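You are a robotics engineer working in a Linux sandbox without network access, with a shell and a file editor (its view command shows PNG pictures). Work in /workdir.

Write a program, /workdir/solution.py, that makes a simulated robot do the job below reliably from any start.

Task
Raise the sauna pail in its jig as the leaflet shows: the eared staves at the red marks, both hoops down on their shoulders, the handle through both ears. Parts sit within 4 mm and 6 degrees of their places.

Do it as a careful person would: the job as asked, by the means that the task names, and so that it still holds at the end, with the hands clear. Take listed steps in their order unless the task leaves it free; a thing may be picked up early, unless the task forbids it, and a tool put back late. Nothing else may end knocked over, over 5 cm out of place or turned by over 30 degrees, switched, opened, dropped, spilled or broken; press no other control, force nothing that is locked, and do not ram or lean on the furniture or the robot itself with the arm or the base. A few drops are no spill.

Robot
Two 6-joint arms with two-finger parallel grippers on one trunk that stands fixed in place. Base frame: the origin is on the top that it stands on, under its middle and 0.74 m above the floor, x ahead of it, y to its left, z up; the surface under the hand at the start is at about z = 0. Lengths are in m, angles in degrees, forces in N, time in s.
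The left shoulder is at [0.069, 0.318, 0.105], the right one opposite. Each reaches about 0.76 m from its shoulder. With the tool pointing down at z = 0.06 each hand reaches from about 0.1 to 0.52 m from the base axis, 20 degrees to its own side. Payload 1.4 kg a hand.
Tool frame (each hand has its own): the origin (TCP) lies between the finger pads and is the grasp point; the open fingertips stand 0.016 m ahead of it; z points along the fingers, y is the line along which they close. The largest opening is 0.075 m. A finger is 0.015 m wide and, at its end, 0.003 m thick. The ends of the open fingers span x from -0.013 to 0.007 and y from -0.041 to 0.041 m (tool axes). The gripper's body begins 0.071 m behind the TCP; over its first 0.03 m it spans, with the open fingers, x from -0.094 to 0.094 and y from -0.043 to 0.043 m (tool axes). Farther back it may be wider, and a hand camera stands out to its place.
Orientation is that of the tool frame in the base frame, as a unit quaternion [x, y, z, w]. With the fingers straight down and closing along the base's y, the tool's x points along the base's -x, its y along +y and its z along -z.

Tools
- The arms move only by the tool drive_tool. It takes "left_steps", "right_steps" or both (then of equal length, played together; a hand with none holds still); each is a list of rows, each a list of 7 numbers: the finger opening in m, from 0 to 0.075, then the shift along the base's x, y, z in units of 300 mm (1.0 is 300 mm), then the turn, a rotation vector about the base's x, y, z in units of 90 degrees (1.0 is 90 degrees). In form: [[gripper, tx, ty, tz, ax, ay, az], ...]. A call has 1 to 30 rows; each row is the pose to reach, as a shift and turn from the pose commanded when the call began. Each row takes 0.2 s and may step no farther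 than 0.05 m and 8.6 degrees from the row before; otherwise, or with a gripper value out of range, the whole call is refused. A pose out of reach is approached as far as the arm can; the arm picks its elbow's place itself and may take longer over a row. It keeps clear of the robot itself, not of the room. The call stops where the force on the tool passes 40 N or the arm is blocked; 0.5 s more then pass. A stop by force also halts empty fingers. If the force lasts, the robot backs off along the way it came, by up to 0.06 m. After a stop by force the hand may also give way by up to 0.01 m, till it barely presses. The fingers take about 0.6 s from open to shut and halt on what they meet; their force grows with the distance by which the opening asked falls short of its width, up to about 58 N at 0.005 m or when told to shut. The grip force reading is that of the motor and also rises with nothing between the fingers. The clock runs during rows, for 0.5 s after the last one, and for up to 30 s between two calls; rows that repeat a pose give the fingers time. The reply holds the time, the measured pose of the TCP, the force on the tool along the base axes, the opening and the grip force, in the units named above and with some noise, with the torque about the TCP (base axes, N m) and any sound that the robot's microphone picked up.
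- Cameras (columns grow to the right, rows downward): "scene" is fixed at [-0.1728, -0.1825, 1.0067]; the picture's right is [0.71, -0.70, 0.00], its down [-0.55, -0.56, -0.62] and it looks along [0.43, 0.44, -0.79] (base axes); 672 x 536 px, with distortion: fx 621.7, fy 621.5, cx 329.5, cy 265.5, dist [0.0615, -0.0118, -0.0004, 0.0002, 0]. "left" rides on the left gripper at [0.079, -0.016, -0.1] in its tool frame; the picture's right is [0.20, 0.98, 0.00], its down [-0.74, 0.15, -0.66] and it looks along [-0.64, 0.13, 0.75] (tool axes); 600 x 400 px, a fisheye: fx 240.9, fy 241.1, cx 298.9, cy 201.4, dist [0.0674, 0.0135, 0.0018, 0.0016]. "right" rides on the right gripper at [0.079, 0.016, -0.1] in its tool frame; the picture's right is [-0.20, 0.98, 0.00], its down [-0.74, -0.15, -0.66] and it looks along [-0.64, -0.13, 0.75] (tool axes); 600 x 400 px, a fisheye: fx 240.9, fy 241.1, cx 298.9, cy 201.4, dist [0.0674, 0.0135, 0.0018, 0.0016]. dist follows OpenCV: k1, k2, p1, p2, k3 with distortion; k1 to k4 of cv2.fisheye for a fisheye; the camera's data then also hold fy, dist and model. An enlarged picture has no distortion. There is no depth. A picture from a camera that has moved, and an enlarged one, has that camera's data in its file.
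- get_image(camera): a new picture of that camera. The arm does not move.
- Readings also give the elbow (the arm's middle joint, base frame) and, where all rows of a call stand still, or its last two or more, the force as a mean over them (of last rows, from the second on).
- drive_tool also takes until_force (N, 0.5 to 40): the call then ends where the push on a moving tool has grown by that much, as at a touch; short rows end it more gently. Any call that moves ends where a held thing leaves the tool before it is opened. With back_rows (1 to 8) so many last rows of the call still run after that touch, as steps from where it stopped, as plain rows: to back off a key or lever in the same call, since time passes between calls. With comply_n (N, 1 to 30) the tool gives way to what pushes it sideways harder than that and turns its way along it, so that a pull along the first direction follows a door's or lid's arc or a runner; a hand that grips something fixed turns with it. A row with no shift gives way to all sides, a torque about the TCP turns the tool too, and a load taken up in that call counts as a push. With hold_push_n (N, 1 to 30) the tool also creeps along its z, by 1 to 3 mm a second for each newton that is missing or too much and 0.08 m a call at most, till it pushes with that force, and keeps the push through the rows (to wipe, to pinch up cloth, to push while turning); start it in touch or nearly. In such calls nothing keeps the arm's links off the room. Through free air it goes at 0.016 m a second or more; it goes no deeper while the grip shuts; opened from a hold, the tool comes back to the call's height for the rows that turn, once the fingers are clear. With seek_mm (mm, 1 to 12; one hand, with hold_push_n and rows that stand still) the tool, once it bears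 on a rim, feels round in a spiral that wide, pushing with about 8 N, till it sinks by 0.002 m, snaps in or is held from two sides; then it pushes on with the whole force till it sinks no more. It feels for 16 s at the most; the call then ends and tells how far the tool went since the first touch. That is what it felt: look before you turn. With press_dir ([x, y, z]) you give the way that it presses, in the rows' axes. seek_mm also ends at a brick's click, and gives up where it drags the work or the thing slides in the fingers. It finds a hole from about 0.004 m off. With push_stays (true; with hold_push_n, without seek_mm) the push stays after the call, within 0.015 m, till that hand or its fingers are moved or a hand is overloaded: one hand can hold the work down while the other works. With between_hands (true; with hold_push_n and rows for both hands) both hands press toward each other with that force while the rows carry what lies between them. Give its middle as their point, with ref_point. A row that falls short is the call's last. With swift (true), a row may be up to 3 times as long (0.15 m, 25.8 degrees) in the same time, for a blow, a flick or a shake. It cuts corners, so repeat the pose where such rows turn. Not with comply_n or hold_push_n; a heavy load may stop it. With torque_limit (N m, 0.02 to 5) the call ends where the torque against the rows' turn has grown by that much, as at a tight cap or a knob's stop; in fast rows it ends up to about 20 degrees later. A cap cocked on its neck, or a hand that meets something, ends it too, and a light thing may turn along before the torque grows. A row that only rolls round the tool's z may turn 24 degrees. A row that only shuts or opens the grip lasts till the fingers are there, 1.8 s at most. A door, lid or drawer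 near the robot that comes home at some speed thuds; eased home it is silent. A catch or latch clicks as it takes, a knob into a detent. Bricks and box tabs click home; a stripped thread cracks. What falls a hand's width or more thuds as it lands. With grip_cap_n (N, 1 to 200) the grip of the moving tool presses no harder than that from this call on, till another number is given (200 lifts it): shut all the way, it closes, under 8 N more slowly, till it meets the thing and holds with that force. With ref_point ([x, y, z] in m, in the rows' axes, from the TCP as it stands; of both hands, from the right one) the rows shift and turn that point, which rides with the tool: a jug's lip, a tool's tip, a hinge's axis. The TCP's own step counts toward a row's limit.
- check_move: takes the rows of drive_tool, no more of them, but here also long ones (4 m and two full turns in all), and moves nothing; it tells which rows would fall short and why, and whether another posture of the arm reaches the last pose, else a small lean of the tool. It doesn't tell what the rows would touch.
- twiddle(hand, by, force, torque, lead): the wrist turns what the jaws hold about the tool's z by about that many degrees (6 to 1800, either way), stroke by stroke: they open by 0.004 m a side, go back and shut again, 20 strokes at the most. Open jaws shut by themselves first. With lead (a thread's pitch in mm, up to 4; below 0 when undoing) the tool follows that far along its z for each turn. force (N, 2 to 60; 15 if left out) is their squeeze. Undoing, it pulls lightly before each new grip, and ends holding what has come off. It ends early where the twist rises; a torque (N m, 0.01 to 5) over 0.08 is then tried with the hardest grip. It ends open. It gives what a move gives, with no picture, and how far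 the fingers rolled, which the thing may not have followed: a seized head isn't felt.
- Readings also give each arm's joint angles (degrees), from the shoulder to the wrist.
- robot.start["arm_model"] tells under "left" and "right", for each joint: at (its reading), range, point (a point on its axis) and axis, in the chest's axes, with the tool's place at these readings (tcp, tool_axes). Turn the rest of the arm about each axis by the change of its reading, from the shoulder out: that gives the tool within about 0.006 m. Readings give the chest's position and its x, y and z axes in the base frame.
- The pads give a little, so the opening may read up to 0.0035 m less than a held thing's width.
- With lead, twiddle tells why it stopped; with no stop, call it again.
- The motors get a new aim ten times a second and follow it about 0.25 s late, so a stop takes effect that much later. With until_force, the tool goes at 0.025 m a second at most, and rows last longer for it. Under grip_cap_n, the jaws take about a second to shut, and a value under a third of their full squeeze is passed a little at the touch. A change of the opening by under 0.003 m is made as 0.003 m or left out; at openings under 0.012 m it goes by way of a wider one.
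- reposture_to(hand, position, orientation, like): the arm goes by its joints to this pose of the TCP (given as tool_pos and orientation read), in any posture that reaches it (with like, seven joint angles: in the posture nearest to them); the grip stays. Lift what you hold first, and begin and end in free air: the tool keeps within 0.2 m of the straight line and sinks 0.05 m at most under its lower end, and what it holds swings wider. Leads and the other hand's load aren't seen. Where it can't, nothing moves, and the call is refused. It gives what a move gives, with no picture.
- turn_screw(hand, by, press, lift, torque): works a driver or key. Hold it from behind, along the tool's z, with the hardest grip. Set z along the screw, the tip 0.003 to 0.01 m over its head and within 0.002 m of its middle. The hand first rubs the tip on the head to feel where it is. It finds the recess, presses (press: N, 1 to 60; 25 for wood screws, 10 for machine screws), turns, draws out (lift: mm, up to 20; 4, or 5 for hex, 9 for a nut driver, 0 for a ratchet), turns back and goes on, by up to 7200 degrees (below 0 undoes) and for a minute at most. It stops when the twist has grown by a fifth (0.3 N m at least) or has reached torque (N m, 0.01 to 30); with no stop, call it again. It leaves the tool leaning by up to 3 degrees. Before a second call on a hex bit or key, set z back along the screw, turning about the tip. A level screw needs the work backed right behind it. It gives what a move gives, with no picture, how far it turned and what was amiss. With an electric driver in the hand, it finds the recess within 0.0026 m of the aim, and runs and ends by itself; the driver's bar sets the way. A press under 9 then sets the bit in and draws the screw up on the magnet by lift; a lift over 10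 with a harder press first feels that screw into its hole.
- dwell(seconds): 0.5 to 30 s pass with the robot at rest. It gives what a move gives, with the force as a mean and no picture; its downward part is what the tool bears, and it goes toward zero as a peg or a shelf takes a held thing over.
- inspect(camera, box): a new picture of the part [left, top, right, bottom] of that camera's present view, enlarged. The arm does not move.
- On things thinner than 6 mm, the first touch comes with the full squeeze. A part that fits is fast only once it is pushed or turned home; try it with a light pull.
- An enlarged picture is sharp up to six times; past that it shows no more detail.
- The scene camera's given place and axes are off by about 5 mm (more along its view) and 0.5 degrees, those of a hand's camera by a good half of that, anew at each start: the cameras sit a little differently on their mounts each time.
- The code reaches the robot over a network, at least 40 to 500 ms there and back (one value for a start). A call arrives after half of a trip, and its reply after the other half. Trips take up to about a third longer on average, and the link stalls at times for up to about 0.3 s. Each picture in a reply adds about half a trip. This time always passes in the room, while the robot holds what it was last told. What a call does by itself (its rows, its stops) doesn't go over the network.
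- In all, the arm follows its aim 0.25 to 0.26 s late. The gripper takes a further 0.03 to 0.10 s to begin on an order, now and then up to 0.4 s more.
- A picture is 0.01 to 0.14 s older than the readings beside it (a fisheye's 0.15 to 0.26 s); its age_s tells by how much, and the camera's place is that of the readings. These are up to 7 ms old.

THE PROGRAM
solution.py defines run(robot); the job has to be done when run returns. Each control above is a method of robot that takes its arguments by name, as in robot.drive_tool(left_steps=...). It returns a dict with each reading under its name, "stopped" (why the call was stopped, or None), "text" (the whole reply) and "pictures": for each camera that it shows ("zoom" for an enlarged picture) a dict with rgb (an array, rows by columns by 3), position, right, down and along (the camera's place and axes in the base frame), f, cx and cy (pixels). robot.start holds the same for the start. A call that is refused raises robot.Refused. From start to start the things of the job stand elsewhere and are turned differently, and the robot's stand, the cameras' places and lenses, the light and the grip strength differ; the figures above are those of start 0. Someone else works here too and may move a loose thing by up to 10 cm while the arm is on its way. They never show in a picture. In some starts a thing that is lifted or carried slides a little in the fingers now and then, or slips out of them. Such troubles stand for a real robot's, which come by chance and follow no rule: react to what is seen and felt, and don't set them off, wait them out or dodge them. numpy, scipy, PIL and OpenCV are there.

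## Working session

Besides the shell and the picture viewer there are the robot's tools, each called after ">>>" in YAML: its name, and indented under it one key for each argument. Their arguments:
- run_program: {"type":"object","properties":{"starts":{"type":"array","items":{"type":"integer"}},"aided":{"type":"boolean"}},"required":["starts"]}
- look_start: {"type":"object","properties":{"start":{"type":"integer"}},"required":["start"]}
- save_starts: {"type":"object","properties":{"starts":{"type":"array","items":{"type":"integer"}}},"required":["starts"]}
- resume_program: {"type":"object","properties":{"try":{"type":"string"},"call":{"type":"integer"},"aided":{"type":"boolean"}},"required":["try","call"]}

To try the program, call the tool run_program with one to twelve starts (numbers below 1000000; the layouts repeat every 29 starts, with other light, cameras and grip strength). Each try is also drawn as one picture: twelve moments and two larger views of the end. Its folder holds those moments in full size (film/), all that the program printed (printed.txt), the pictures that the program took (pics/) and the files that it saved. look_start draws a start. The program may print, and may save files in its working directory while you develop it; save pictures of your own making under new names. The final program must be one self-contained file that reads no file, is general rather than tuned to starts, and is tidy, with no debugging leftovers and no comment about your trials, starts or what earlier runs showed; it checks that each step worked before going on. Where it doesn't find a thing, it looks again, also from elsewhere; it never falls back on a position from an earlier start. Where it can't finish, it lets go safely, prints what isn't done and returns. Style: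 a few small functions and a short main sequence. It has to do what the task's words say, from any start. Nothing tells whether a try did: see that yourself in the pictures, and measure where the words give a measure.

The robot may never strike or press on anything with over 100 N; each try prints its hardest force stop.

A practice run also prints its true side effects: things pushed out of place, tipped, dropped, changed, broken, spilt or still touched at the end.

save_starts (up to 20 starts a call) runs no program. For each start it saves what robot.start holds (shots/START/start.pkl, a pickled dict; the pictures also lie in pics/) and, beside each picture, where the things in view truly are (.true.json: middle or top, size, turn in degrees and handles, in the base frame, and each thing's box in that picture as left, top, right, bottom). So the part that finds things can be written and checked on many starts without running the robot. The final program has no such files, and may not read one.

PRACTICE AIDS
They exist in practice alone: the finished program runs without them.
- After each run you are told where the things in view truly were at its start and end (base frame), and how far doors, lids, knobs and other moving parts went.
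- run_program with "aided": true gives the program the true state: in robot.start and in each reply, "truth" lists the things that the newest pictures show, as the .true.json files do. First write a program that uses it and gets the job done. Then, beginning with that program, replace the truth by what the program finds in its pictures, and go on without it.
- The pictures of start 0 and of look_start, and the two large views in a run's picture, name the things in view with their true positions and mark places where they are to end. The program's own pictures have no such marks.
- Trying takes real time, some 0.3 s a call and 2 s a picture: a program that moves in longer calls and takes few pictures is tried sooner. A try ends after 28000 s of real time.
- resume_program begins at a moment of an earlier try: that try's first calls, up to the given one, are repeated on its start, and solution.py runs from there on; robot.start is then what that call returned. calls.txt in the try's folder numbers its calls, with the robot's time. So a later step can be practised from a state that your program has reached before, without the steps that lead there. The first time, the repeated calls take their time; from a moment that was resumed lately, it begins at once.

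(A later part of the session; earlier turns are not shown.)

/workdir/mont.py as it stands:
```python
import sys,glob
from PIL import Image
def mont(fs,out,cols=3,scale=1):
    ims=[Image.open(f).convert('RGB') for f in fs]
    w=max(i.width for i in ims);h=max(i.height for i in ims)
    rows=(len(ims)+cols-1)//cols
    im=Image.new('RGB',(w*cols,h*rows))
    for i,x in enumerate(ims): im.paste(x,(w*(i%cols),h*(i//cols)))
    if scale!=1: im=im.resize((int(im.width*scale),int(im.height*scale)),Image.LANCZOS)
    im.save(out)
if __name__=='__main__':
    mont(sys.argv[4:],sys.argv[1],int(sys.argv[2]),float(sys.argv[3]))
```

```bash
cd /workdir; cat src/g_job.py; cat src/z_dev.py; cat build.sh; cat x_snap.py
```

```text
# ---------------------------------------------------------------- handling

HELD = (0.4, 0.7, 0.4, 1.2, 0.15, 1.5)     # how a piece may shift and turn in the tool's frame
SLID = (3, 0.7, 3, 1.2, 3, 1.5)


def pick(cell, piece, grasp, back, lift):
    """Grasp a piece, given the tool's pose in the piece's frame, and lift it."""
    arm = cell.arm
    cell.set_fingers(piece.width + 16)
    cell.travel(reachable(arm, raised(piece.pose, back) @ grasp))
    confirm(cell, piece, 0.45)
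    arm.line(reachable(arm, raised(piece.pose, back) @ grasp))
    with arm.way_back():
        arm.line(piece.pose @ grasp)
        arm.settle(piece.pose @ grasp, tolerance=1.2)
        confirm(cell, piece, 0.4)
        require(near(arm.pose(), piece.pose @ grasp, 6, 6), f"the fingers are not round the {piece.name}")
        cell.set_fingers(0)
        if abs(arm.width - piece.width) > 4:
            cell.set_fingers(piece.width + 16)
            raise Trouble(f"the {piece.name} is not in the fingers")
    cell.look()
    cell.parts.remove(piece)
    cell.held, cell.source, cell.width = piece, piece.pose, arm.width
    cell.grip = piece.pose = inv(arm.pose()) @ piece.pose
    arm.line(over(cell, cell.source, 0, 0, lift) @ inv(piece.pose))
    carried(cell)
    arm.line(over(cell, cell.source, 0, 0, lift) @ inv(piece.pose))


def over(cell, place, *shift):
    """A pose of the held piece that is shifted from a place, and leans if it has to."""
    return reachable(cell.arm, place @ frame(*shift), cell.held.pose)


def holding(cell):
    """Whether a piece is still between the fingers."""
    if cell.held and cell.arm.width < cell.width / 2:
        cell.held.pose, cell.held = cell.source, None
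    return cell.held is not None


def carried(cell):
    """Look at the held piece again, which may have slid in the fingers; its pose in the jig's frame."""
    piece = cell.held
    require(holding(cell), f"the {piece.name} slipped out of the fingers")
    cell.look()
    own, tool = cell.view, cell.arm.pose()
    if piece in cell.staves:                              # the hand's camera sees them only edge-on
        cell.overview(apply(tool @ piece.pose, piece.middle))
    share, _ = cell.measure(piece, cell.grip, HELD, 100)
    slid_share, slid = best_of(cell.measure(piece, inv(tool) @ raised(tool @ cell.grip, -depth), SLID, 100)
                               for depth in (0, 6, 12))
    if slid_share > max(0.45, share) + 0.1:
        cell.grip = piece.pose = slid
    cell.view = own
    share, steady = cell.measure(piece, cell.grip, HELD, 100)
    if share > FOUND:
        piece.pose = steady
    return tool @ piece.pose


def lower(cell, seat, height, out=0):
    """Lower the held piece onto its seat; where it catches on an edge, try again a little aside."""
    arm, piece = cell.arm, cell.held
    for x, y in ((0, 0), (1.2, 0), (0.6, 1.5), (-1, 0), (0.6, -1.5)):
        carried(cell)
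        above, low = over(cell, seat, out + x, y, height), seat @ frame(out / 2 + x, y, 3)
        arm.settle(above, piece.pose, (1, 1, 0.5, 1.2, 1.2, 1))
        if near(carried(cell), above, 3, 2.5):
            arm.line(low @ inv(piece.pose), 2, False)
            if near(carried(cell), low, 4, 3):
                return arm.line(raised(seat, -1) @ inv(piece.pose), 2, False)
            arm.glide(above, piece.pose, 4)
    raise Trouble(f"the {piece.name} does not go down")


def let_go(cell, opening, up, aside=0):
    """Open the fingers and draw them back."""
    piece, arm = cell.held, cell.arm
    piece.pose, cell.held = arm.pose() @ piece.pose, None
    cell.parts.append(piece)
    cell.set_fingers(opening)
    arm.line(reachable(arm, frame(0, aside, up) @ arm.pose()))


# ---------------------------------------------------------------- the job

# For each stave: its slot, its place round the jig, and the grasp (side, tilt, shift, height).
STAVES = [(4, 90, -1, 38, 4, 145), (9, 270, 1, 45, 8, 145),
          (0, 126, -1, 40, -7, 122), (6, 234, 1, 42, -9, 123), (5, 198, -1, -5, 0, 113), (2, 162, -1, 25, -5, 123),
          (1, 54, -1, 0, -8, 119), (3, 18, -1, 15, 0, 113), (7, 306, 1, 0, 0, 119), (8, 342, 1, 25, -5, 123)]
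# A hoop's way over the ears (shift along them, height, tilt): tilted, it is hooked over one ear first.
HOOKING = [(-4, 228, 6), (-4, 216, 6), (-4, 199, 6), (3, 199, 6), (2, 189, 0), (0, 178, 0), (0, 143, 0)]
TIP, HANDLE_GRASP = frame(y=180), frame(y=6, ry=-30) @ frame(z=1, rz=-90) @ DOWN


def place_bottom(cell):
    arm, bottom = cell.arm, cell.bottom
    seats = [frame(z=PLATFORM, rz=turn) for turn in range(0, 360, 36)]

    def room(grasp, *places):
        return max(cell.room(place @ grasp, 38, [bottom]) for place in places) - 0.2 * grasp[2, 2]
    if not holding(cell):
        find(cell, bottom)
        grasps = [inv(bottom.pose) @ looking(arm, *bottom.pose[:3, 3] + (0, 0, 38), lean, 0, swing)
                  for lean in range(10, 51, 10) for swing in range(-42, 43, 7)]
        grasps = sorted(grasps, key=lambda grasp: -room(grasp, bottom.pose))[:12]
        pick(cell, bottom, max(grasps, key=lambda grasp: room(grasp, bottom.pose) + room(grasp, *seats)), 45, 40)
    seat = max(seats, key=lambda place: room(inv(bottom.pose), place))
    cell.travel(raised(seat, 25) @ inv(bottom.pose))
    with arm.way_back():
        for height in (6, 1):
            carried(cell)
            arm.line(raised(seat, height) @ inv(bottom.pose))
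            arm.settle(raised(seat, height), bottom.pose, (1, 1, 0.6, 0.7, 0.7, 0.8), 0.45)
        require(near(carried(cell), seat, 3, 2), "the bottom does not go down")
    let_go(cell, 36, 45)
    confirm(cell, bottom, 0.45)
    require(near(bottom.pose, seat, 1.3, 1.3), "the bottom is off its seat")


def place_stave(cell, slot, angle, side, tilt, shift, height):
    arm, stave, eared = cell.arm, cell.staves[slot], height > STAVE_TOP
    seat = frame(rz=angle) @ frame(INSIDE + 0.2, 0, FLOOR)
    if not holding(cell):
        require(stave in cell.parts, f"the {stave.name} is lost")
        pick(cell, stave, frame(3.8, shift * side, height, rz=90 * side) @ DOWN @ frame(ry=-tilt), 25 if eared else 15, 27)
    cell.travel(over(cell, seat, 12, 0, 28) @ inv(stave.pose))
    carried(cell)
    arm.settle(over(cell, seat, 5, 0, 23), stave.pose, (1, 1, 0.5, 1.2, 1.2, 1), 1)
    lower(cell, seat, 20, 1)
    let_go(cell, 20, 30 if eared else 22)
    require(seated(cell, stave, seat, (1, 1, 1, 1, 1, 2), 3, 4, [stave.pose]), f"the {stave.name} is off its seat")


def place_hoop(cell, which, release):
    arm, hoop = cell.arm, cell.hoops[which]
    aside = RNG.uniform(-1.5, 1.5) if holding(cell) else 0          # a further try takes a slightly other way
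    if not holding(cell):
        find(cell, hoop)
        pinch = frame(hoop.inner + 0.9, 6, hoop.height + 8, rz=-90) @ DOWN @ frame(ry=-38)
        poses = [frame(*hoop.pose[:3, 3], rz=turn) for turn in range(0, 360, 15)]
        hoop.pose = max(poses, key=lambda pose: cell.room(pose @ pinch, 18, [hoop]))
        pick(cell, hoop, pinch, 20, 30)
    way = [frame(aside, y, z, rx=tilt) @ frame(rz=145) for y, z, tilt in (*HOOKING, (0, release, 0))]
    cell.travel(way[0] @ inv(hoop.pose), 12)
    with arm.way_back():
        for pose in way[1:]:
            carried(cell)
            arm.glide(pose, hoop.pose)
            if pose is way[1] or pose is way[-2]:
                arm.settle(pose, hoop.pose, (1, 1, 0.4, 1, 1, 0.1), 0.5)
    let_go(cell, 6, 35)


def seat_hoop(cell, which, shoulder):
    """A hoop falls the last of its way; if it hangs, press it down with the fingertips below either ear."""
    arm, hoop, seat = cell.arm, cell.hoops[which], frame(z=shoulder)
    if seated(cell, hoop, seat, (0.5, 0.5, 3, 1, 1, 0.01), 3.5, 3, [raised(seat, z) for z in range(0, 50, 8)], PAIL_VIEWS):
        return
    cell.set_fingers(0)
    for side in cell.ears:
        tip = frame(0, side * (hoop.inner - 0.5), shoulder + hoop.height, rx=-side * 32) @ frame(ry=-31)
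        tool = tip @ frame(0, side * 3, 16) @ DOWN
        above = raised(tool, hoop.pose[2, 3] - shoulder + 12)
        cell.travel(frame(y=side * 8) @ above)
        cell.look()
        arm.settle(above)
        arm.line(raised(tool, -1), 3, False)
        arm.line(frame(y=side * 8) @ above)
    raise Trouble(f"the {hoop.name} was not down")


@contextlib.contextmanager
def onlooker(cell):
    """Bring the right hand's camera level with the ears for a while; gives its picture."""
    start, base = cell.robot.start, cell.arm.base
    home = frame(*np.multiply(start["right_tool_pos"], 1000))
    home[:3, :3] = Rotation.from_quat(start["right_orientation"]).as_matrix()
    step = offset(inv(base) @ frame(185, -370, 205, rz=72) @ frame(ry=-55) @ frame(rz=10) @ DOWN, home) / ROW

    def move(way):
        rows = [[0.075, *(way * step * min(1, i / 22)).tolist()] for i in range(1, 26)]
        require(not cell.robot.drive_tool(right_steps=rows)["stopped"], "the right arm was stopped")
    move(1)
    try:
        view = View(cell.robot.get_image(camera="right")["pictures"]["right"])
        require(cell.align(view, view.world @ inv(base), cell.jig, (10, 10, 10, 3, 3, 3)), "the right camera does not find the jig")
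        yield view
    finally:
        move(-1)


def hole(ear):
    return apply(ear.pose, np.array([3.5, 0, HOLE]))


def ear_line(cell):
    """The frame over the jig's middle whose y axis runs through the ears' holes."""
    first, way = hole(cell.ears[-1]), unit(hole(cell.ears[1]) - hole(cell.ears[-1]))
    return frame(*first - way * first[1] / way[1], *np.degrees(np.cross((0, 1, 0), way)))


def locate_ear(cell, side):
    """Find an eared stave, which may have tipped inward over the bottom's edge."""
    pivot = frame(rz=90 * side) @ frame(INSIDE, 0, FLOOR + 21)
    guesses = [pivot @ frame(ry=-lean) @ frame(z=-21) for lean in (0, 2, 4, 6)]
    return cell.locate(cell.ears[side], (0.5, 1, 0.3, 0.5, 1, 1), 0.5, guesses)


def aim_handle(cell, wide, side, y):
    """Bring the handle's tip before an ear's hole, as the left camera and an enlarged right picture show them."""
    arm, handle, ear = cell.arm, cell.handle, cell.ears[side]
    for _ in range(5):
        require(holding(cell), "the handle slipped out of the fingers")
        cell.look()
        cell.locate(handle, (3, 1, 0.05, 0.01, 0.02, 1.5))
        cell.enlarge("right", wide, hole(ear) - (0, 0, 10), 45, ear, (0.1, 0.1, 0.1, 0.6, 0.6, 0.3))
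        share, pose = best_of(cell.measure(handle, handle.pose, (0.3, 0.3, 1.6 * k, 0.01, k, 0.5)) for k in (0.6, 2.5))
        handle.pose = pose if share > 0.45 else handle.pose
        cell.locate(cell.ears[1], (0.1, 1.5, 0.3, 0.7, 0.05, 0.3), 0.55)
        goal = ear_line(cell) @ frame(y=y)
        if share > 0.45 and near(arm.pose() @ handle.pose @ TIP, goal, 1.3, 2):
            return
        arm.settle(goal, handle.pose @ TIP, (1, 0.7, 1, 2, 0.3, 2), 0.6)
    raise Trouble("the handle's tip is not seen before the hole")


def place_handle(cell):
    arm, handle = cell.arm, cell.handle
    cell.look(*PAIL_VIEWS[0])
    for side in cell.ears:
        locate_ear(cell, side)
    if not holding(cell):
        find(cell, handle)
        pick(cell, handle, HANDLE_GRASP, 30, 40)
    cell.travel(ear_line(cell) @ frame(y=-90) @ inv(handle.pose @ TIP), 12)
    with onlooker(cell) as wide, arm.way_back():
        for side, before, beyond in ((-1, -79, 56), (1, 60, 86)):
            aim_handle(cell, wide, side, before)
            arm.glide(ear_line(cell) @ frame(y=beyond), handle.pose @ TIP)
    arm.settle(ear_line(cell) @ frame(y=86), handle.pose @ TIP, (0.5, 0.7, 0.5, 1, 0.1, 1), 1.2)
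    let_go(cell, 26, 0, -25)


def straddle(side, inner, outer):
    """The opening and the tool's pose with one fingertip over the handle and one at its end, this far out."""
    opening = min(75, (outer - inner) / np.cos(np.radians(21)))
    fingertip = frame(z=FLOOR + HOLE, ry=-43 - 9 * side) @ frame(0, side * inner, 11.5, rx=-21 * side)
    return opening, fingertip @ frame(0, side * opening / 2, 16) @ DOWN


def right_ear(cell, side, inner, outer):
    """Take an ear's inner face and the handle's end, now this far out, past their places and back to them."""
    arm, home = cell.arm, np.array([INSIDE - 6.5, 90])
    stages = np.linspace((inner - 13, outer + 4), home + 3, 4)
    opening, pose = straddle(side, *stages[0])
    cell.set_fingers(opening)
    cell.travel(pose @ frame(z=-25))
    cell.look()
    arm.settle(pose @ frame(z=-25), tolerance=1.5)
    for tips in (*stages, home + 7.5, home + 3, home):
        opening, pose = straddle(side, *tips)
        arm.line(pose)
        arm.settle(pose, weights=(0.5, 1, 0.7, 0.7, 0.3, 0.3), tolerance=0.9)
        if opening < arm.opening - 1:
            cell.set_fingers(opening)
            cell.look()
    cell.set_fingers(opening + 14)
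    arm.line(pose @ frame(z=-25))


def true_handle(cell):
    """Sliding the handle drags the ears along: right them, and centre it between them."""
    handle = cell.handle
    handle.edges = handle.edges[abs(handle.edges[:, 1] - 90) > 60]      # only its ends tell where it lies
    for _ in range(4):
        cell.look(*HANDLE_VIEW)
        require(all([locate_ear(cell, side) for side in cell.ears]), "the ears are not seen")
        guesses = [ear_line(cell) @ frame(y=y) for y in range(-97, -83, 3)]
        require(cell.locate(handle, (0.7, 1.2, 0.5, 0.3, 0.01, 0.3), 0.5, guesses), "the handle is not seen in the ears")
        shift = handle.pose[1, 3] + 90
        faces = {side: abs(hole(ear)[1]) - 3.5 for side, ear in cell.ears.items()}
        if min(faces.values()) > INSIDE - 4 and abs(shift) < 2.5:
            return
        side = max(faces, key=lambda s: s * shift - 2 * faces[s])
        right_ear(cell, side, faces[side], 90 + side * shift)
    raise Trouble("the handle does not lie midway in upright ears")


def put_back(cell):
    """Set a held piece down where it was taken from."""
    if holding(cell):
        cell.travel(over(cell, cell.source, 0, 0, 30) @ inv(cell.held.pose))
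        lower(cell, cell.source, 26)
        let_go(cell, cell.held.width + 12, 30)


STEPS = [("finding the jig", find_station), ("looking round", calibrate_arm), ("the bottom", place_bottom),
         *[(f"the stave at {plan[1]} degrees", place_stave, *plan) for plan in STAVES],
         ("the broad hoop", place_hoop, 0, 96), ("its seat", seat_hoop, 0, 44),
         ("the narrow hoop", place_hoop, 1, 130.5), ("its seat", seat_hoop, 1, 104),
         ("the handle", place_handle), ("its centring", true_handle)]


def persist(cell, step, *arguments):
    """Do a step, trying again after trouble; whether it was done."""
    for _ in range(4):
        try:
            step(cell, *arguments)
            return True
        except (Trouble, cell.robot.Refused) as trouble:
            print("Trouble:", trouble)
            cell.arm.read(cell.robot.dwell(seconds=1))
    return False


def run(robot):
    cell = Cell(robot)
    for done, (_, *step) in enumerate(STEPS):
        if not persist(cell, *step):
            persist(cell, put_back)
            persist(cell, Cell.look, *HANDLE_VIEW)
            print("Not done:", ", ".join(name for name, *_ in STEPS[done:]))
            return
    print("The pail is raised.")

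# ================================================================ development harness
import os, pickle, time, traceback, json
np.set_printoptions(precision=2, suppress=True, linewidth=220)
CFG = json.load(open('/workdir/cfg.json'))
class Rec:
    def __init__(s, robot, n=0): s.r, s.start, s.Refused, s.n, s.truth, s.t = robot, robot.start, robot.Refused, n, None, 0
    def __getattr__(s, name):
        f = getattr(s.r, name)
        def g(**k):
            o = f(**k); s.n += 1
            if o.get('truth'): s.truth = o['truth']
            if 'reach' in o['text'] or o.get('stopped') or 'hear' in o['text'] or 'sound' in o['text']:
                log('   !!', s.n, o.get('stopped'), [l for l in o['text'].split('\n') if 'reach' in l or 'hear' in l or 'sound' in l], both=True)
            return o
        return g
def log(*a, both=False):
    with open('log.txt', 'a') as f: print(*a, file=f)
    if both: print(*a)
_near = near
def near(pose, goal, d, a):
    r = _near(pose, goal, d, a); log('   near', r, offset(inv(goal) @ pose, np.eye(4)), d, a); return r
_require = require
def require(c, text):
    if not c: log(f'   TROUBLE at call {REC.n}:', text, both=True)
    _require(c, text)
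_carried = carried
def carried(cell):
    g = cell.grip; r = _carried(cell)
    if g is not cell.grip: log(f'   SLID at call {REC.n}', cell.held.name, offset(cell.grip @ inv(g), np.eye(4)), both=True)
    return r
_set = Cell.set_fingers
def set_fingers(s, o):
    _set(s, o)
    if o == 0: log('   width', s.arm.width)
Cell.set_fingers = set_fingers
REC = None; COUNT = [0]
_view_init = View.__init__
def view_init(s, p):
    _view_init(s, p); s.rgb = p['rgb']; s.n = REC.n; s.ov = None
View.__init__ = view_init
_fit = fit
def fit(view, part, place, cov, scenery, *a):
    r = _fit(view, part, place, cov, scenery, *a)
    pose = place(r[0]); e = view.visible(part.edges, pose, scenery(pose))
    if CFG.get('verbose', 1) and (part.name != 'jig' or len(e)): log(f'   [{view.n}] {part.name} {r[2]:.2f} n{len(e)}', r[0] if len(r[0]) < 7 else offset(inv(pose), inv(place(0 * r[0]))))
    if CFG.get('overlay', 1):
        if view.ov is None: view.ov = cv2.resize(view.rgb[:, :, ::-1], None, fx=2, fy=2, interpolation=cv2.INTER_CUBIC)
        if len(e):
            for p in view.outline(e, pose)[1]:
                cv2.circle(view.ov, tuple(np.round((p * 2 + .5) * 16).astype(int)), 11, (0, 0, 255) if r[2] < FOUND else (255, 255, 0) if part.name == 'jig' else (0, 255, 0), -1, cv2.LINE_AA, 4)
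        os.makedirs('ov', exist_ok=True); cv2.imwrite(f'ov/{view.n:04d}.jpg', view.ov)
    if CFG.get('keep'):
        os.makedirs('fits', exist_ok=True); COUNT[0] += 1
        pickle.dump(dict(n=view.n, name=part.name, pose=pose, prior=place(0 * r[0]), share=r[2], scenery=[(p.name, m) for p, m in scenery(pose)], width=REC.cell.arm.width), open(f'fits/{COUNT[0]:04d}.pkl', 'wb'))
        if not os.path.exists(f'fits/v{view.n:04d}.png'): cv2.imwrite(f'fits/v{view.n:04d}.png', view.rgb[:, :, ::-1])
    return r
_settle = Arm.settle
def settle(s, *a, **k):
    n = REC.n; r = _settle(s, *a, **k)
    if CFG.get('verbose', 1): log(f'   settle {r:.2f} in {REC.n - n}')
    return r
Arm.settle = settle
SERVO = []
_follow = Arm.follow
def follow(s, path, *a, **k):
    q0, m0, lead = s.q.copy(), s.motor.copy(), s.lead.copy(); drive = s.drive; got = []
    s.drive = lambda aims, **o: (got.append(np.array(aims)), drive(aims, **o))
    try: _follow(s, path, *a, **k)
    finally: del s.drive
    SERVO.append(dict(n=REC.n, q0=q0, m0=m0, lead=lead, path=path, aims=got[0], q=s.q.copy(), m=s.motor.copy(), force=s.force, held=REC.cell.held and REC.cell.held.name))
Arm.follow = follow
_route = route
def route(a, b, free):
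    t = time.time(); r = _route(a, b, free)
    if CFG.get('verbose', 1): log(f'   route {len(r)} rows {time.time() - t:.1f}s')
    return r
def zoom(cell, name, point, size=100):
    v = cell.view; C = inv(v.world); u = v.project(apply(inv(C), np.array([point], float)))[0]
    u = np.clip(u, size / 2, (600 - size / 2, 400 - size / 2))
    p = cell.robot.inspect(camera='left', box=[int(u[0] - size / 2), int(u[1] - size / 2), int(u[0] + size / 2), int(u[1] + size / 2)])['pictures']['zoom']
    z = View(p); rel = inv(v.stated) @ z.stated; rel[:3, 3] = 0
    os.makedirs('zoom', exist_ok=True); cv2.imwrite(f'zoom/{name}.png', p['rgb'][:, :, ::-1])
    pickle.dump((p, C @ rel, cell.arm.pose(), {q.name + str(i): q.pose for i, q in enumerate(cell.parts)}, cell.held and cell.held.pose), open(f'zoom/{name}.pkl', 'wb'))
if CFG.get('extra'): exec(open(CFG['extra']).read())
def dump(cell):
    parts = {id(p): p for p in [*cell.parts, *cell.staves, cell.hand]}
    d = dict(cell.__dict__); d.pop('robot'); d.pop('view', None); sc = d.pop('scene'); d['scene_'] = {k: v for k, v in sc.__dict__.items() if k not in ('image', 'rgb', 'ov')}; d.pop('ears'); a = dict(cell.arm.__dict__); a.pop('robot'); d['arm'] = a
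    enc = lambda v: ('P', id(v)) if isinstance(v, Part) else [enc(x) for x in v] if isinstance(v, list) else v
    for v in [*d.values(), *cell.hoops]:
        if isinstance(v, Part): parts[id(v)] = v
    return {k: enc(v) for k, v in d.items()}, {k: dict(p.__dict__) for k, p in parts.items()}
def restore(d, parts, robot):
    P = {}
    for k, v in parts.items(): P[k] = Part.__new__(Part); P[k].__dict__.update(v)
    dec = lambda v: P[v[1]] if isinstance(v, tuple) and v[0] == 'P' else [dec(x) for x in v] if isinstance(v, list) else v
    cell = Cell.__new__(Cell); cell.__dict__.update({k: dec(v) for k, v in d.items()}); cell.robot = robot
    cell.ears = {-1: cell.staves[9], 1: cell.staves[4]}
    a = Arm.__new__(Arm); a.__dict__.update(d['arm']); a.robot = robot; cell.arm = a
    if 'scene_' in d: cell.scene = View.__new__(View); cell.scene.__dict__.update(d['scene_'])
    elif robot: cell.scene = View(robot.get_image(camera='scene')['pictures']['scene']); cell.scene.world = cell.scene.world @ inv(a.base)
    return cell
def run(robot):
    global REC
    REC = Rec(robot); first = 0
    if CFG.get('resume'):
        first, REC.n, d, parts = pickle.load(open(CFG['resume'], 'rb')); cell = restore(d, parts, REC)
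    else: cell = Cell(REC)
    REC.cell = cell; t0 = time.time(); marks = []
    try:
        for k, (name, *step) in enumerate(STEPS[:CFG.get('stop', 99)]):
            if k < first: continue
            pickle.dump((k, REC.n, *dump(cell)), open(f'ck{k:02d}.pkl', 'wb'))
            log(f'== {k} {name}: call {REC.n}, {time.time() - t0:.0f}s'); marks.append(f'{k}:{REC.n}')
            if not persist(cell, *step): log('NOT DONE', name, both=True); pickle.dump((k, REC.n, *dump(cell)), open('ckfail.pkl', 'wb')); persist(cell, put_back); break
        pickle.dump((k + 1, REC.n, *dump(cell)), open(f'ck{k + 1:02d}.pkl', 'wb')); log(f'== end: call {REC.n}, {time.time() - t0:.0f}s cpu {time.process_time():.0f}', *marks, both=True)
    except Exception:
        log('call', REC.n, traceback.format_exc()[-900:], both=True)
    pickle.dump(SERVO, open('servo.pkl', 'wb'))
#!/bin/sh
cd /workdir; cat src/[a-y]_*.py > pail.py; cat pail.py src/z_dev.py > solution.py
[ -n "$1" ] && echo "$1" > cfg.json; python3 -m py_compile solution.py
SNAP = []
_measure = Cell.measure
def measure(s, part, guess, spread, fewest=15):
    r = _measure(s, part, guess, spread, fewest)
    al = [*s.staves, s.bottom, *s.hoops, s.handle]
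    if part in al:
        SNAP.append(dict(n=s.view.n, part=al.index(part), held=s.held is part, guess=guess, spread=spread, r=r, world=s.view.world, tool=s.view.tool, width=s.arm.width,
                         poses=[p.pose for p in al], there=[p in s.parts for p in al], grip=s.grip, fisheye=s.view.fisheye))
        pickle.dump(SNAP[-1], open('snap.pkl', 'ab'))
    return r
Cell.measure = measure
_seated = seated; FORCED = set()
def seated(cell, piece, *a):
    r = _seated(cell, piece, *a)
    if CFG.get('force') and piece in cell.hoops and piece not in FORCED and int(abs(cell.arm.base[0, 3]) * 1000) % CFG['force'] == 0:
        FORCED.add(piece); log('   forced press', r, both=True); return False
    return r
```

```bash
cd /workdir; ls runs | tail -30; for s in 5 14 7; do echo "#### $s"; sed -n '/^== 9 /,/^== 10 /p' runs/031_start$s/log.txt | grep -v "jig\|route" | cut -c1-150 | grep -v "plain stave 0" | head -90; done
```

```text
025_start8
025_start9
026_start7
027_start7
028_start7
029_start11
030_start0
030_start10
030_start12
030_start14
030_start2
030_start22
030_start28
030_start3
030_start5
030_start6
030_start8
030_start9
031_start0
031_start10
031_start11
031_start12
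031_start14
031_start2
031_start22
031_start3
031_start5
031_start6
031_start7
031_start9
#### 5
== 9 the stave at 54 degrees: call 262, 1075s
   settle 1.10 in 1
   near True [-0.08  0.85  0.43 -0.39 -0.03  0.01] 6 6
   width 6.8999999999999995
   SLID at call 279 plain stave [-0.54  0.05 -1.05 -1.21 -0.03  2.72]
   settle 0.78 in 6
   settle 0.57 in 2
   near True [ 1.03 -0.32  0.32 -0.16 -0.14 -0.18] 3 2.5
   near False [ 1.86 -0.81 13.03 -0.94 -1.16  0.11] 4 3
   settle 0.34 in 9
   near True [ 0.18 -0.63  0.29 -0.28 -0.12 -0.01] 3 2.5
   near False [-2.27  2.58  5.12  0.29  0.09 -0.16] 4 3
   settle 0.49 in 4
   near True [-0.6  -0.31  0.23 -0.06  0.2  -0.13] 3 2.5
   near False [-1.63  1.15  3.76 -0.    0.05 -0.14] 4 3
   settle 0.58 in 7
   near True [ 0.37 -0.35  0.2  -0.08 -0.18  0.12] 3 2.5
   near False [-0.34  1.3   6.44 -0.04 -0.28 -0.42] 4 3
   settle 0.58 in 1
   near True [-0.44  0.3  -0.18  0.02 -0.05  0.09] 3 2.5
   near False [-2.11  2.54  6.69 -0.03 -0.2  -0.01] 4 3
   settle 0.83 in 5
   settle 0.55 in 2
   near True [-0.52  0.13  0.14  0.01 -0.05  0.29] 3 2.5
   near False [-2.17  2.31  6.93 -0.04 -0.17 -0.25] 4 3
   settle 0.47 in 3
   near True [ 0.25 -0.73 -0.96 -0.03  0.03 -0.04] 3 2.5
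   near False [ 0.97 -0.76 13.17 -1.12 -1.32 -0.08] 4 3
   settle 0.65 in 5
   near True [ 0.92 -0.83  1.07 -0.28 -0.28 -0.03] 3 2.5
   near False [ 1.49 -1.06 13.39 -0.88 -1.06 -0.06] 4 3
   settle 0.66 in 5
   near True [ 0.92  0.29 -0.16  0.05 -0.14  0.29] 3 2.5
   near False [ 1.66  0.1  13.15 -0.89 -1.26  0.26] 4 3
   settle 0.38 in 1
   near True [-0.43 -0.39  0.52  0.08  0.15  0.1 ] 3 2.5
   near False [ 0.91 -0.96 13.3  -0.92 -1.09  0.11] 4 3
   settle 0.63 in 2
   settle 0.70 in 3
   near True [ 0.32  0.57 -0.12  0.03 -0.12 -0.14] 3 2.5
   near True [-0.34  0.52  0.75 -0.05 -0.11  0.22] 4 3
   near True [-0.43 -0.86  0.82 -0.2  -0.13 -0.6 ] 3 4
== 10 the stave at 18 degrees: call 448, 1586s
#### 14
== 9 the stave at 54 degrees: call 263, 984s
   settle 0.56 in 1
   near True [-0.07  0.02 -0.13  0.05  0.26 -0.02] 6 6
   width 7.0
   settle 0.35 in 2
   settle 0.41 in 3
   near True [ 0.29 -0.33 -0.55 -0.12 -0.01  0.  ] 3 2.5
   near False [ 1.06 -0.6   5.37 -0.59 -0.67  0.06] 4 3
   settle 0.39 in 2
   near True [-0.11  0.03  0.25  0.08  0.13 -0.16] 3 2.5
   near False [-0.16  0.07  5.47 -0.49 -0.54  0.4 ] 4 3
   settle 0.49 in 2
   near True [0.36 0.03 0.07 0.05 0.07 0.01] 3 2.5
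   near False [-0.1  -0.09  6.02 -0.58 -0.6   0.13] 4 3
   settle 0.31 in 3
   near True [ 0.69  0.64 -0.14  0.2  -0.05  0.22] 3 2.5
   near False [ 2.24 -0.85  5.32 -0.6  -0.87  0.22] 4 3
   settle 0.33 in 7
   near True [-0.47  0.02 -0.23  0.04  0.1   0.08] 3 2.5
   near False [ 0.81  0.07  5.28 -0.36 -0.51  0.1 ] 4 3
   settle 0.99 in 2
   settle 0.53 in 3
   near True [ 0.94  0.2   0.4   0.1  -0.14  0.  ] 3 2.5
   near False [-1.42  1.58  5.69  0.03  0.01 -0.04] 4 3
   settle 0.43 in 4
   near True [-0.72 -0.06  0.07 -0.02  0.22  0.02] 3 2.5
   near True [-2.56  2.03  1.71  0.16  0.33  0.04] 4 3
   near True [-0.88  1.75  0.78  0.33  0.07  0.62] 3 4
== 10 the stave at 18 degrees: call 387, 1340s
#### 7
== 9 the stave at 54 degrees: call 255, 1008s
   settle 0.36 in 6
   near True [ 0.32  0.2   0.1   0.19  0.14 -0.22] 6 6
   width 6.8999999999999995
   settle 0.75 in 3
   settle 0.48 in 3
   near True [ 0.4  -0.64 -0.1  -0.07 -0.07 -0.17] 3 2.5
   near False [-2.13  1.8   6.24 -0.1  -0.2  -0.23] 4 3
   settle 0.28 in 5
   near True [ 0.08  0.13 -0.13  0.07  0.02 -0.04] 3 2.5
   near False [-2.81  2.89  5.82  0.08 -0.07 -0.09] 4 3
   settle 0.62 in 3
   near True [-1.29  0.66 -1.01  0.29  0.3  -0.36] 3 2.5
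   near False [-2.19  1.69  5.92 -0.08 -0.25 -0.14] 4 3
   settle 0.39 in 5
   near True [-0.87  0.05 -0.83  0.08  0.34  0.03] 3 2.5
   near False [-0.8   2.95  6.05 -0.06 -0.46  0.06] 4 3
   settle 0.36 in 6
   near True [-1.19 -0.15 -1.31  0.22  0.24 -0.14] 3 2.5
   near False [-2.71  1.63  9.32 -0.26 -0.37 -0.11] 4 3
   settle 0.72 in 4
   settle 0.70 in 4
   near True [-0.66  0.7  -1.05  0.21  0.06 -0.06] 3 2.5
   near True [-0.44  0.71  1.2   0.11 -0.01 -0.09] 4 3
   near True [-0.44  0.8  -0.12  0.79  0.25  0.67] 3 4
== 10 the stave at 18 degrees: call 377, 1314s
```

```bash
cd /workdir; cat t_ck.py t_pic.py t_v.py ov.sh t_lim.py; cat t_m2.py | head -80
```

```text
import sys,pickle
import solution as S
from solution import *
def load(p):
    k,n,d,parts=pickle.load(open(p,'rb'));return restore(d,parts,None)

import types
S.REC=types.SimpleNamespace(n=0); S.CFG.update(keep=0,overlay=0)
from t_ck import *
import glob,json,os
from PIL import Image
def pics(run):
    calls=[int(l.split()[0]) for l in open(f'runs/{run}/calls.txt') if 'get_image' in l or 'inspect' in l]
    files=[f for f in sorted(glob.glob(f'runs/{run}/pics/*.png')) if not os.path.basename(f).startswith('000_')]
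    assert len(calls)==len(files),(len(calls),len(files))
    return dict(zip(calls,files))
def view_of(f):
    return View(dict(json.load(open(f[:-4]+'.json')),rgb=np.array(Image.open(f).convert('RGB'))))
def aligned(cell,f):
    """left-hand picture with the camera pose from the stated pose, the arm's errors and a jig fit"""
    v=view_of(f); a=cell.arm
    tool=v.stated@inv(MOUNT); q=a.solve(a.base@tool)
    if q is None: q=a.q
    for _ in range(20):
        p,J=a.nominal(q); q=q+np.linalg.solve(J,offset(tool,p))
    a.q=q; cell.view=v; v.tool=inv(a.mount()); cov=a.cov; a.cov=cov+20*DRIFT
    ok=cell.calibrate(cell.jig,lambda z: inv(a.pose(change=z)@a.mount(z)),lambda pose: cell.scenery(cell.jig,pose,pose)); a.cov=cov
    return ok
S.CFG['verbose']=0
def steps(run):
    L=[l for l in open(f'runs/{run}/log.txt') if l.startswith('== ') and not l.startswith('== end')]
    return [(int(l.split()[1]),int(l.split('call ')[1].split(',')[0])) for l in L]
if __name__=='__main__':
    run=sys.argv[1]; slot=int(sys.argv[2]); P=pics(run); st=steps(run); lo,hi=map(int,sys.argv[3:5])
    for n,f in P.items():
        if 'left' not in f or not lo<=n<=hi: continue
        k=max(k for k,c in st if c<n); cell=load(f'runs/{run}/ck{k:02d}.pkl'); cell.hand=make_hand(12)
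        ok=aligned(cell,f); ear=cell.staves[slot]
        seat=frame(rz={9:270,4:90}[slot])@frame(INSIDE+.2,0,FLOOR)
        fits=[cell.measure(ear,seat@frame(ry=r),(.5,1,.3,.5,1.5,1.5),40) for r in (2,0,-2,-4,-6)]
        sh,p=max(fits,key=lambda e:e[0])
        if sh>0.3: print(k,n,ok,round(sh,2),offset(inv(seat)@p,np.eye(4)),[round(f[0],2) for f in fits],flush=True)
from t_pic import *
run=sys.argv[1]; P=pics(run); x0,y0,x1,y1,k=map(int,sys.argv[2:7])
ims=[cv2.resize(cv2.imread(P[int(n)])[y0:y1,x0:x1],None,fx=k,fy=k,interpolation=cv2.INTER_CUBIC) for n in sys.argv[7:]]
cv2.imwrite('v/a.png',np.hstack(ims))
#!/bin/bash
# usage: ov.sh run cols scale n1 n2 ...
r=$(ls -d /workdir/runs/$1*|head -1); c=$2; s=$3; shift 3; f=""
for n in "$@"; do f="$f $r/ov/$(printf %04d $((10#$n))).jpg"; done
python3 /workdir/mont.py /workdir/v/a.png $c $s $f
from t_pic import *
for s in (0,2,3,5,6,8,9,10,12,14,22,28):
    run=f'030_start{s}'; sv=pickle.load(open(f'runs/{run}/servo.pkl','rb')); st=steps(run); a=load(f'runs/{run}/ck02.pkl').arm
    out=[]
    for (k,lo),(_,hi) in zip(st,st[1:]+[(0,9999)]):
        qs=np.array([e['path'][-1] for e in sv if lo<e['n']<=hi])
        if not len(qs): continue
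        m=np.minimum(qs-a.limits[0],a.limits[1]-qs).min(0); out.append(f'{k}:{m.min():.0f}(j{m.argmin()})')
    print(s,offset(a.base,np.eye(4)),' '.join(out))
print(a.limits)
from t_mock import *
import cProfile,pstats
_p=S.persist
def persist(cell,step,*a):
    t=time.time(); r=_p(cell,step,*a); print(step.__name__,a,r,round(time.time()-t,1),flush=True); return r
S.persist=persist
go(int(sys.argv[1]))
```

```bash
cd /workdir; sed -n '/^== 9 /,/^== 10 /p' runs/031_start14/log.txt | grep -v "route" | cut -c1-150 | head -90; grep -n "" runs/031_start14/calls.txt | sed -n 283,300p | cut -c1-200
```

```text
== 9 the stave at 54 degrees: call 263, 984s
   [267] jig 0.94 n449 [ 0.43  0.19  0.15  0.04 -0.12  0.03]
   [267] plain stave 0.81 n144 [-0.11 -0.01 -0.01  0.   -0.02 -0.05]
   settle 0.56 in 1
   [271] jig 0.93 n452 [-0.1   0.18 -0.08  0.03  0.03  0.04]
   [271] plain stave 0.78 n144 [-0.07 -0.02 -0.    0.   -0.    0.06]
   near True [-0.07  0.02 -0.13  0.05  0.26 -0.02] 6 6
   width 7.0
   [273] jig 0.93 n452 [-0.31 -0.13  0.13 -0.03  0.06  0.  ]
   [275] jig 0.95 n452 [ 0.2   0.16 -0.06  0.08 -0.06 -0.03]
   [276] jig 0.68 n728 [-0.    0.    4.09 -0.03 -0.   -0.04]
   [276] plain stave 0.74 n172 [0.15 0.21 0.06 0.47 0.12 1.07]
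   [276] plain stave 0.77 n171 [-0.28 -0.02  0.39  0.35  0.38  1.18]
   [276] plain stave 0.74 n173 [-1.17 -0.55 -2.28  0.42  0.35  1.02]
   [276] plain stave 0.49 n152 [-2.79  0.48  1.23 -3.24  1.27  1.56]
   [275] plain stave 0.85 n144 [0.06 0.2  0.06 0.5  0.05 0.54]
   [279] jig 0.90 n594 [ 0.52 -0.37 -0.14 -0.07 -0.04 -0.06]
   [280] jig 0.76 n993 [-0.01  0.01  5.09 -0.03 -0.01 -0.02]
   [280] plain stave 0.00 n75 [0. 0. 0. 0. 0. 0.]
   [280] plain stave 0.00 n75 [0. 0. 0. 0. 0. 0.]
   [280] plain stave 0.00 n75 [0. 0. 0. 0. 0. 0.]
   [280] plain stave 0.00 n76 [0. 0. 0. 0. 0. 0.]
   [279] plain stave 0.65 n141 [ 0.12  0.47  0.05  0.37  0.07 -1.61]
   settle 0.35 in 2
   [283] jig 0.91 n598 [-0.03 -0.01 -0.06  0.01  0.09  0.05]
   [284] jig 0.77 n990 [-0.01  0.01  5.21 -0.03 -0.02 -0.01]
   [284] plain stave 0.00 n77 [0. 0. 0. 0. 0. 0.]
   [284] plain stave 0.00 n77 [0. 0. 0. 0. 0. 0.]
   [284] plain stave 0.00 n78 [0. 0. 0. 0. 0. 0.]
   [284] plain stave 0.00 n77 [0. 0. 0. 0. 0. 0.]
   [283] plain stave 0.00 n93 [0. 0. 0. 0. 0. 0.]
   settle 0.41 in 3
   [288] jig 0.92 n611 [ 0.18 -0.05 -0.15 -0.02  0.01  0.01]
   [289] jig 0.77 n990 [-0.01  0.01  5.21 -0.04 -0.01 -0.02]
   [289] plain stave 0.43 n100 [-0.02  0.09 -0.01  0.52 -0.06 -0.5 ]
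   [289] plain stave 0.00 n79 [ 0.48 -0.12  0.76  1.25  0.01 -0.12]
   [289] plain stave 0.00 n99 [0. 0. 0. 0. 0. 0.]
   [289] plain stave 0.00 n88 [0. 0. 0. 0. 0. 0.]
   [288] plain stave 0.00 n60 [0. 0. 0. 0. 0. 0.]
   near True [ 0.29 -0.33 -0.55 -0.12 -0.01  0.  ] 3 2.5
   [291] jig 0.91 n589 [-0.09  0.14  0.3   0.04 -0.06  0.03]
   [292] jig 0.76 n997 [-0.01  0.01  5.44 -0.04 -0.02 -0.03]
   [292] plain stave 0.00 n63 [0. 0. 0. 0. 0. 0.]
   [292] plain stave 0.00 n63 [0. 0. 0. 0. 0. 0.]
   [292] plain stave 0.00 n58 [0. 0. 0. 0. 0. 0.]
   [292] plain stave 0.00 n46 [0. 0. 0. 0. 0. 0.]
   [291] plain stave 0.00 n52 [0. 0. 0. 0. 0. 0.]
   near False [ 1.06 -0.6   5.37 -0.59 -0.67  0.06] 4 3
   [296] jig 0.92 n611 [ 0.23 -0.14 -0.3  -0.04  0.07 -0.03]
   [297] jig 0.78 n990 [-0.01  0.01  5.2  -0.04 -0.01 -0.02]
   [297] plain stave 0.38 n104 [-0.06  0.06 -0.02  0.49 -0.06 -0.  ]
   [297] plain stave 0.00 n88 [ 1.42 -0.23  0.91  1.42 -0.39  0.06]
   [297] plain stave 0.00 n82 [ 1.53 -0.16  1.16  0.7  -0.81 -0.56]
   [297] plain stave 0.00 n89 [0. 0. 0. 0. 0. 0.]
   [296] plain stave 0.00 n65 [0. 0. 0. 0. 0. 0.]
   settle 0.39 in 2
   [300] jig 0.93 n608 [-0.02  0.11  0.15  0.04  0.05 -0.04]
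   [301] jig 0.77 n987 [-0.01  0.01  5.18 -0.04 -0.01 -0.02]
   [301] plain stave 0.00 n77 [0. 0. 0. 0. 0. 0.]
   [301] plain stave 0.00 n77 [0. 0. 0. 0. 0. 0.]
   [301] plain stave 0.00 n76 [0. 0. 0. 0. 0. 0.]
   [301] plain stave 0.00 n64 [0. 0. 0. 0. 0. 0.]
   [300] plain stave 0.00 n72 [0. 0. 0. 0. 0. 0.]
   near True [-0.11  0.03  0.25  0.08  0.13 -0.16] 3 2.5
   [303] jig 0.94 n592 [ 0.03 -0.09  0.2  -0.   -0.08  0.06]
   [304] jig 0.76 n994 [-0.01  0.01  5.46 -0.04 -0.02 -0.03]
   [304] plain stave 0.00 n47 [0. 0. 0. 0. 0. 0.]
   [304] plain stave 0.00 n47 [0. 0. 0. 0. 0. 0.]
   [304] plain stave 0.00 n46 [0. 0. 0. 0. 0. 0.]
   [304] plain stave 0.00 n35 [0. 0. 0. 0. 0. 0.]
   [303] plain stave 0.00 n52 [0. 0. 0. 0. 0. 0.]
   near False [-0.16  0.07  5.47 -0.49 -0.54  0.4 ] 4 3
   [308] jig 0.94 n610 [ 0.24 -0.07 -0.14 -0.01  0.02 -0.07]
   [309] jig 0.77 n991 [-0.01  0.01  5.21 -0.04 -0.01 -0.02]
   [309] plain stave 0.00 n74 [0. 0. 0. 0. 0. 0.]
   [309] plain stave 0.00 n74 [0. 0. 0. 0. 0. 0.]
   [309] plain stave 0.00 n74 [0. 0. 0. 0. 0. 0.]
   [309] plain stave 0.00 n62 [0. 0. 0. 0. 0. 0.]
   [308] plain stave 0.00 n67 [0. 0. 0. 0. 0. 0.]
   settle 0.49 in 2
   [312] jig 0.92 n615 [-0.05  0.31  0.06  0.06  0.04  0.04]
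   [313] jig 0.77 n990 [-0.01  0.01  5.35 -0.04 -0.01 -0.02]
   [313] plain stave 0.00 n66 [0. 0. 0. 0. 0. 0.]
   [313] plain stave 0.00 n66 [0. 0. 0. 0. 0. 0.]
   [313] plain stave 0.00 n67 [0. 0. 0. 0. 0. 0.]
   [313] plain stave 0.00 n57 [0. 0. 0. 0. 0. 0.]
   [312] plain stave 0.00 n71 [0. 0. 0. 0. 0. 0.]
   near True [0.36 0.03 0.07 0.05 0.07 0.01] 3 2.5
   [315] jig 0.95 n603 [-0.09 -0.28  0.16 -0.05 -0.02  0.  ]
   [316] jig 0.76 n991 [-0.01  0.01  5.45 -0.04 -0.01 -0.02]
283:283 515.4 s get_image
284:284 516.0 s inspect
285:285 517.5 s drive_tool
286:286 518.6 s drive_tool
287:287 519.7 s drive_tool
288:288 520.0 s get_image
289:289 520.6 s inspect
290:290 523.9 s drive_tool
291:291 524.1 s get_image
292:292 524.6 s inspect
293:293 526.2 s drive_tool
294:294 527.3 s drive_tool
295:295 528.4 s drive_tool
296:296 528.7 s get_image
297:297 529.3 s inspect
298:298 530.9 s drive_tool
299:299 532.0 s drive_tool
300:300 532.2 s get_image
```

```bash
cd /workdir; ./ov.sh 031_start14 2 0.7 288 291 289 292
```

```text
(no output)
```

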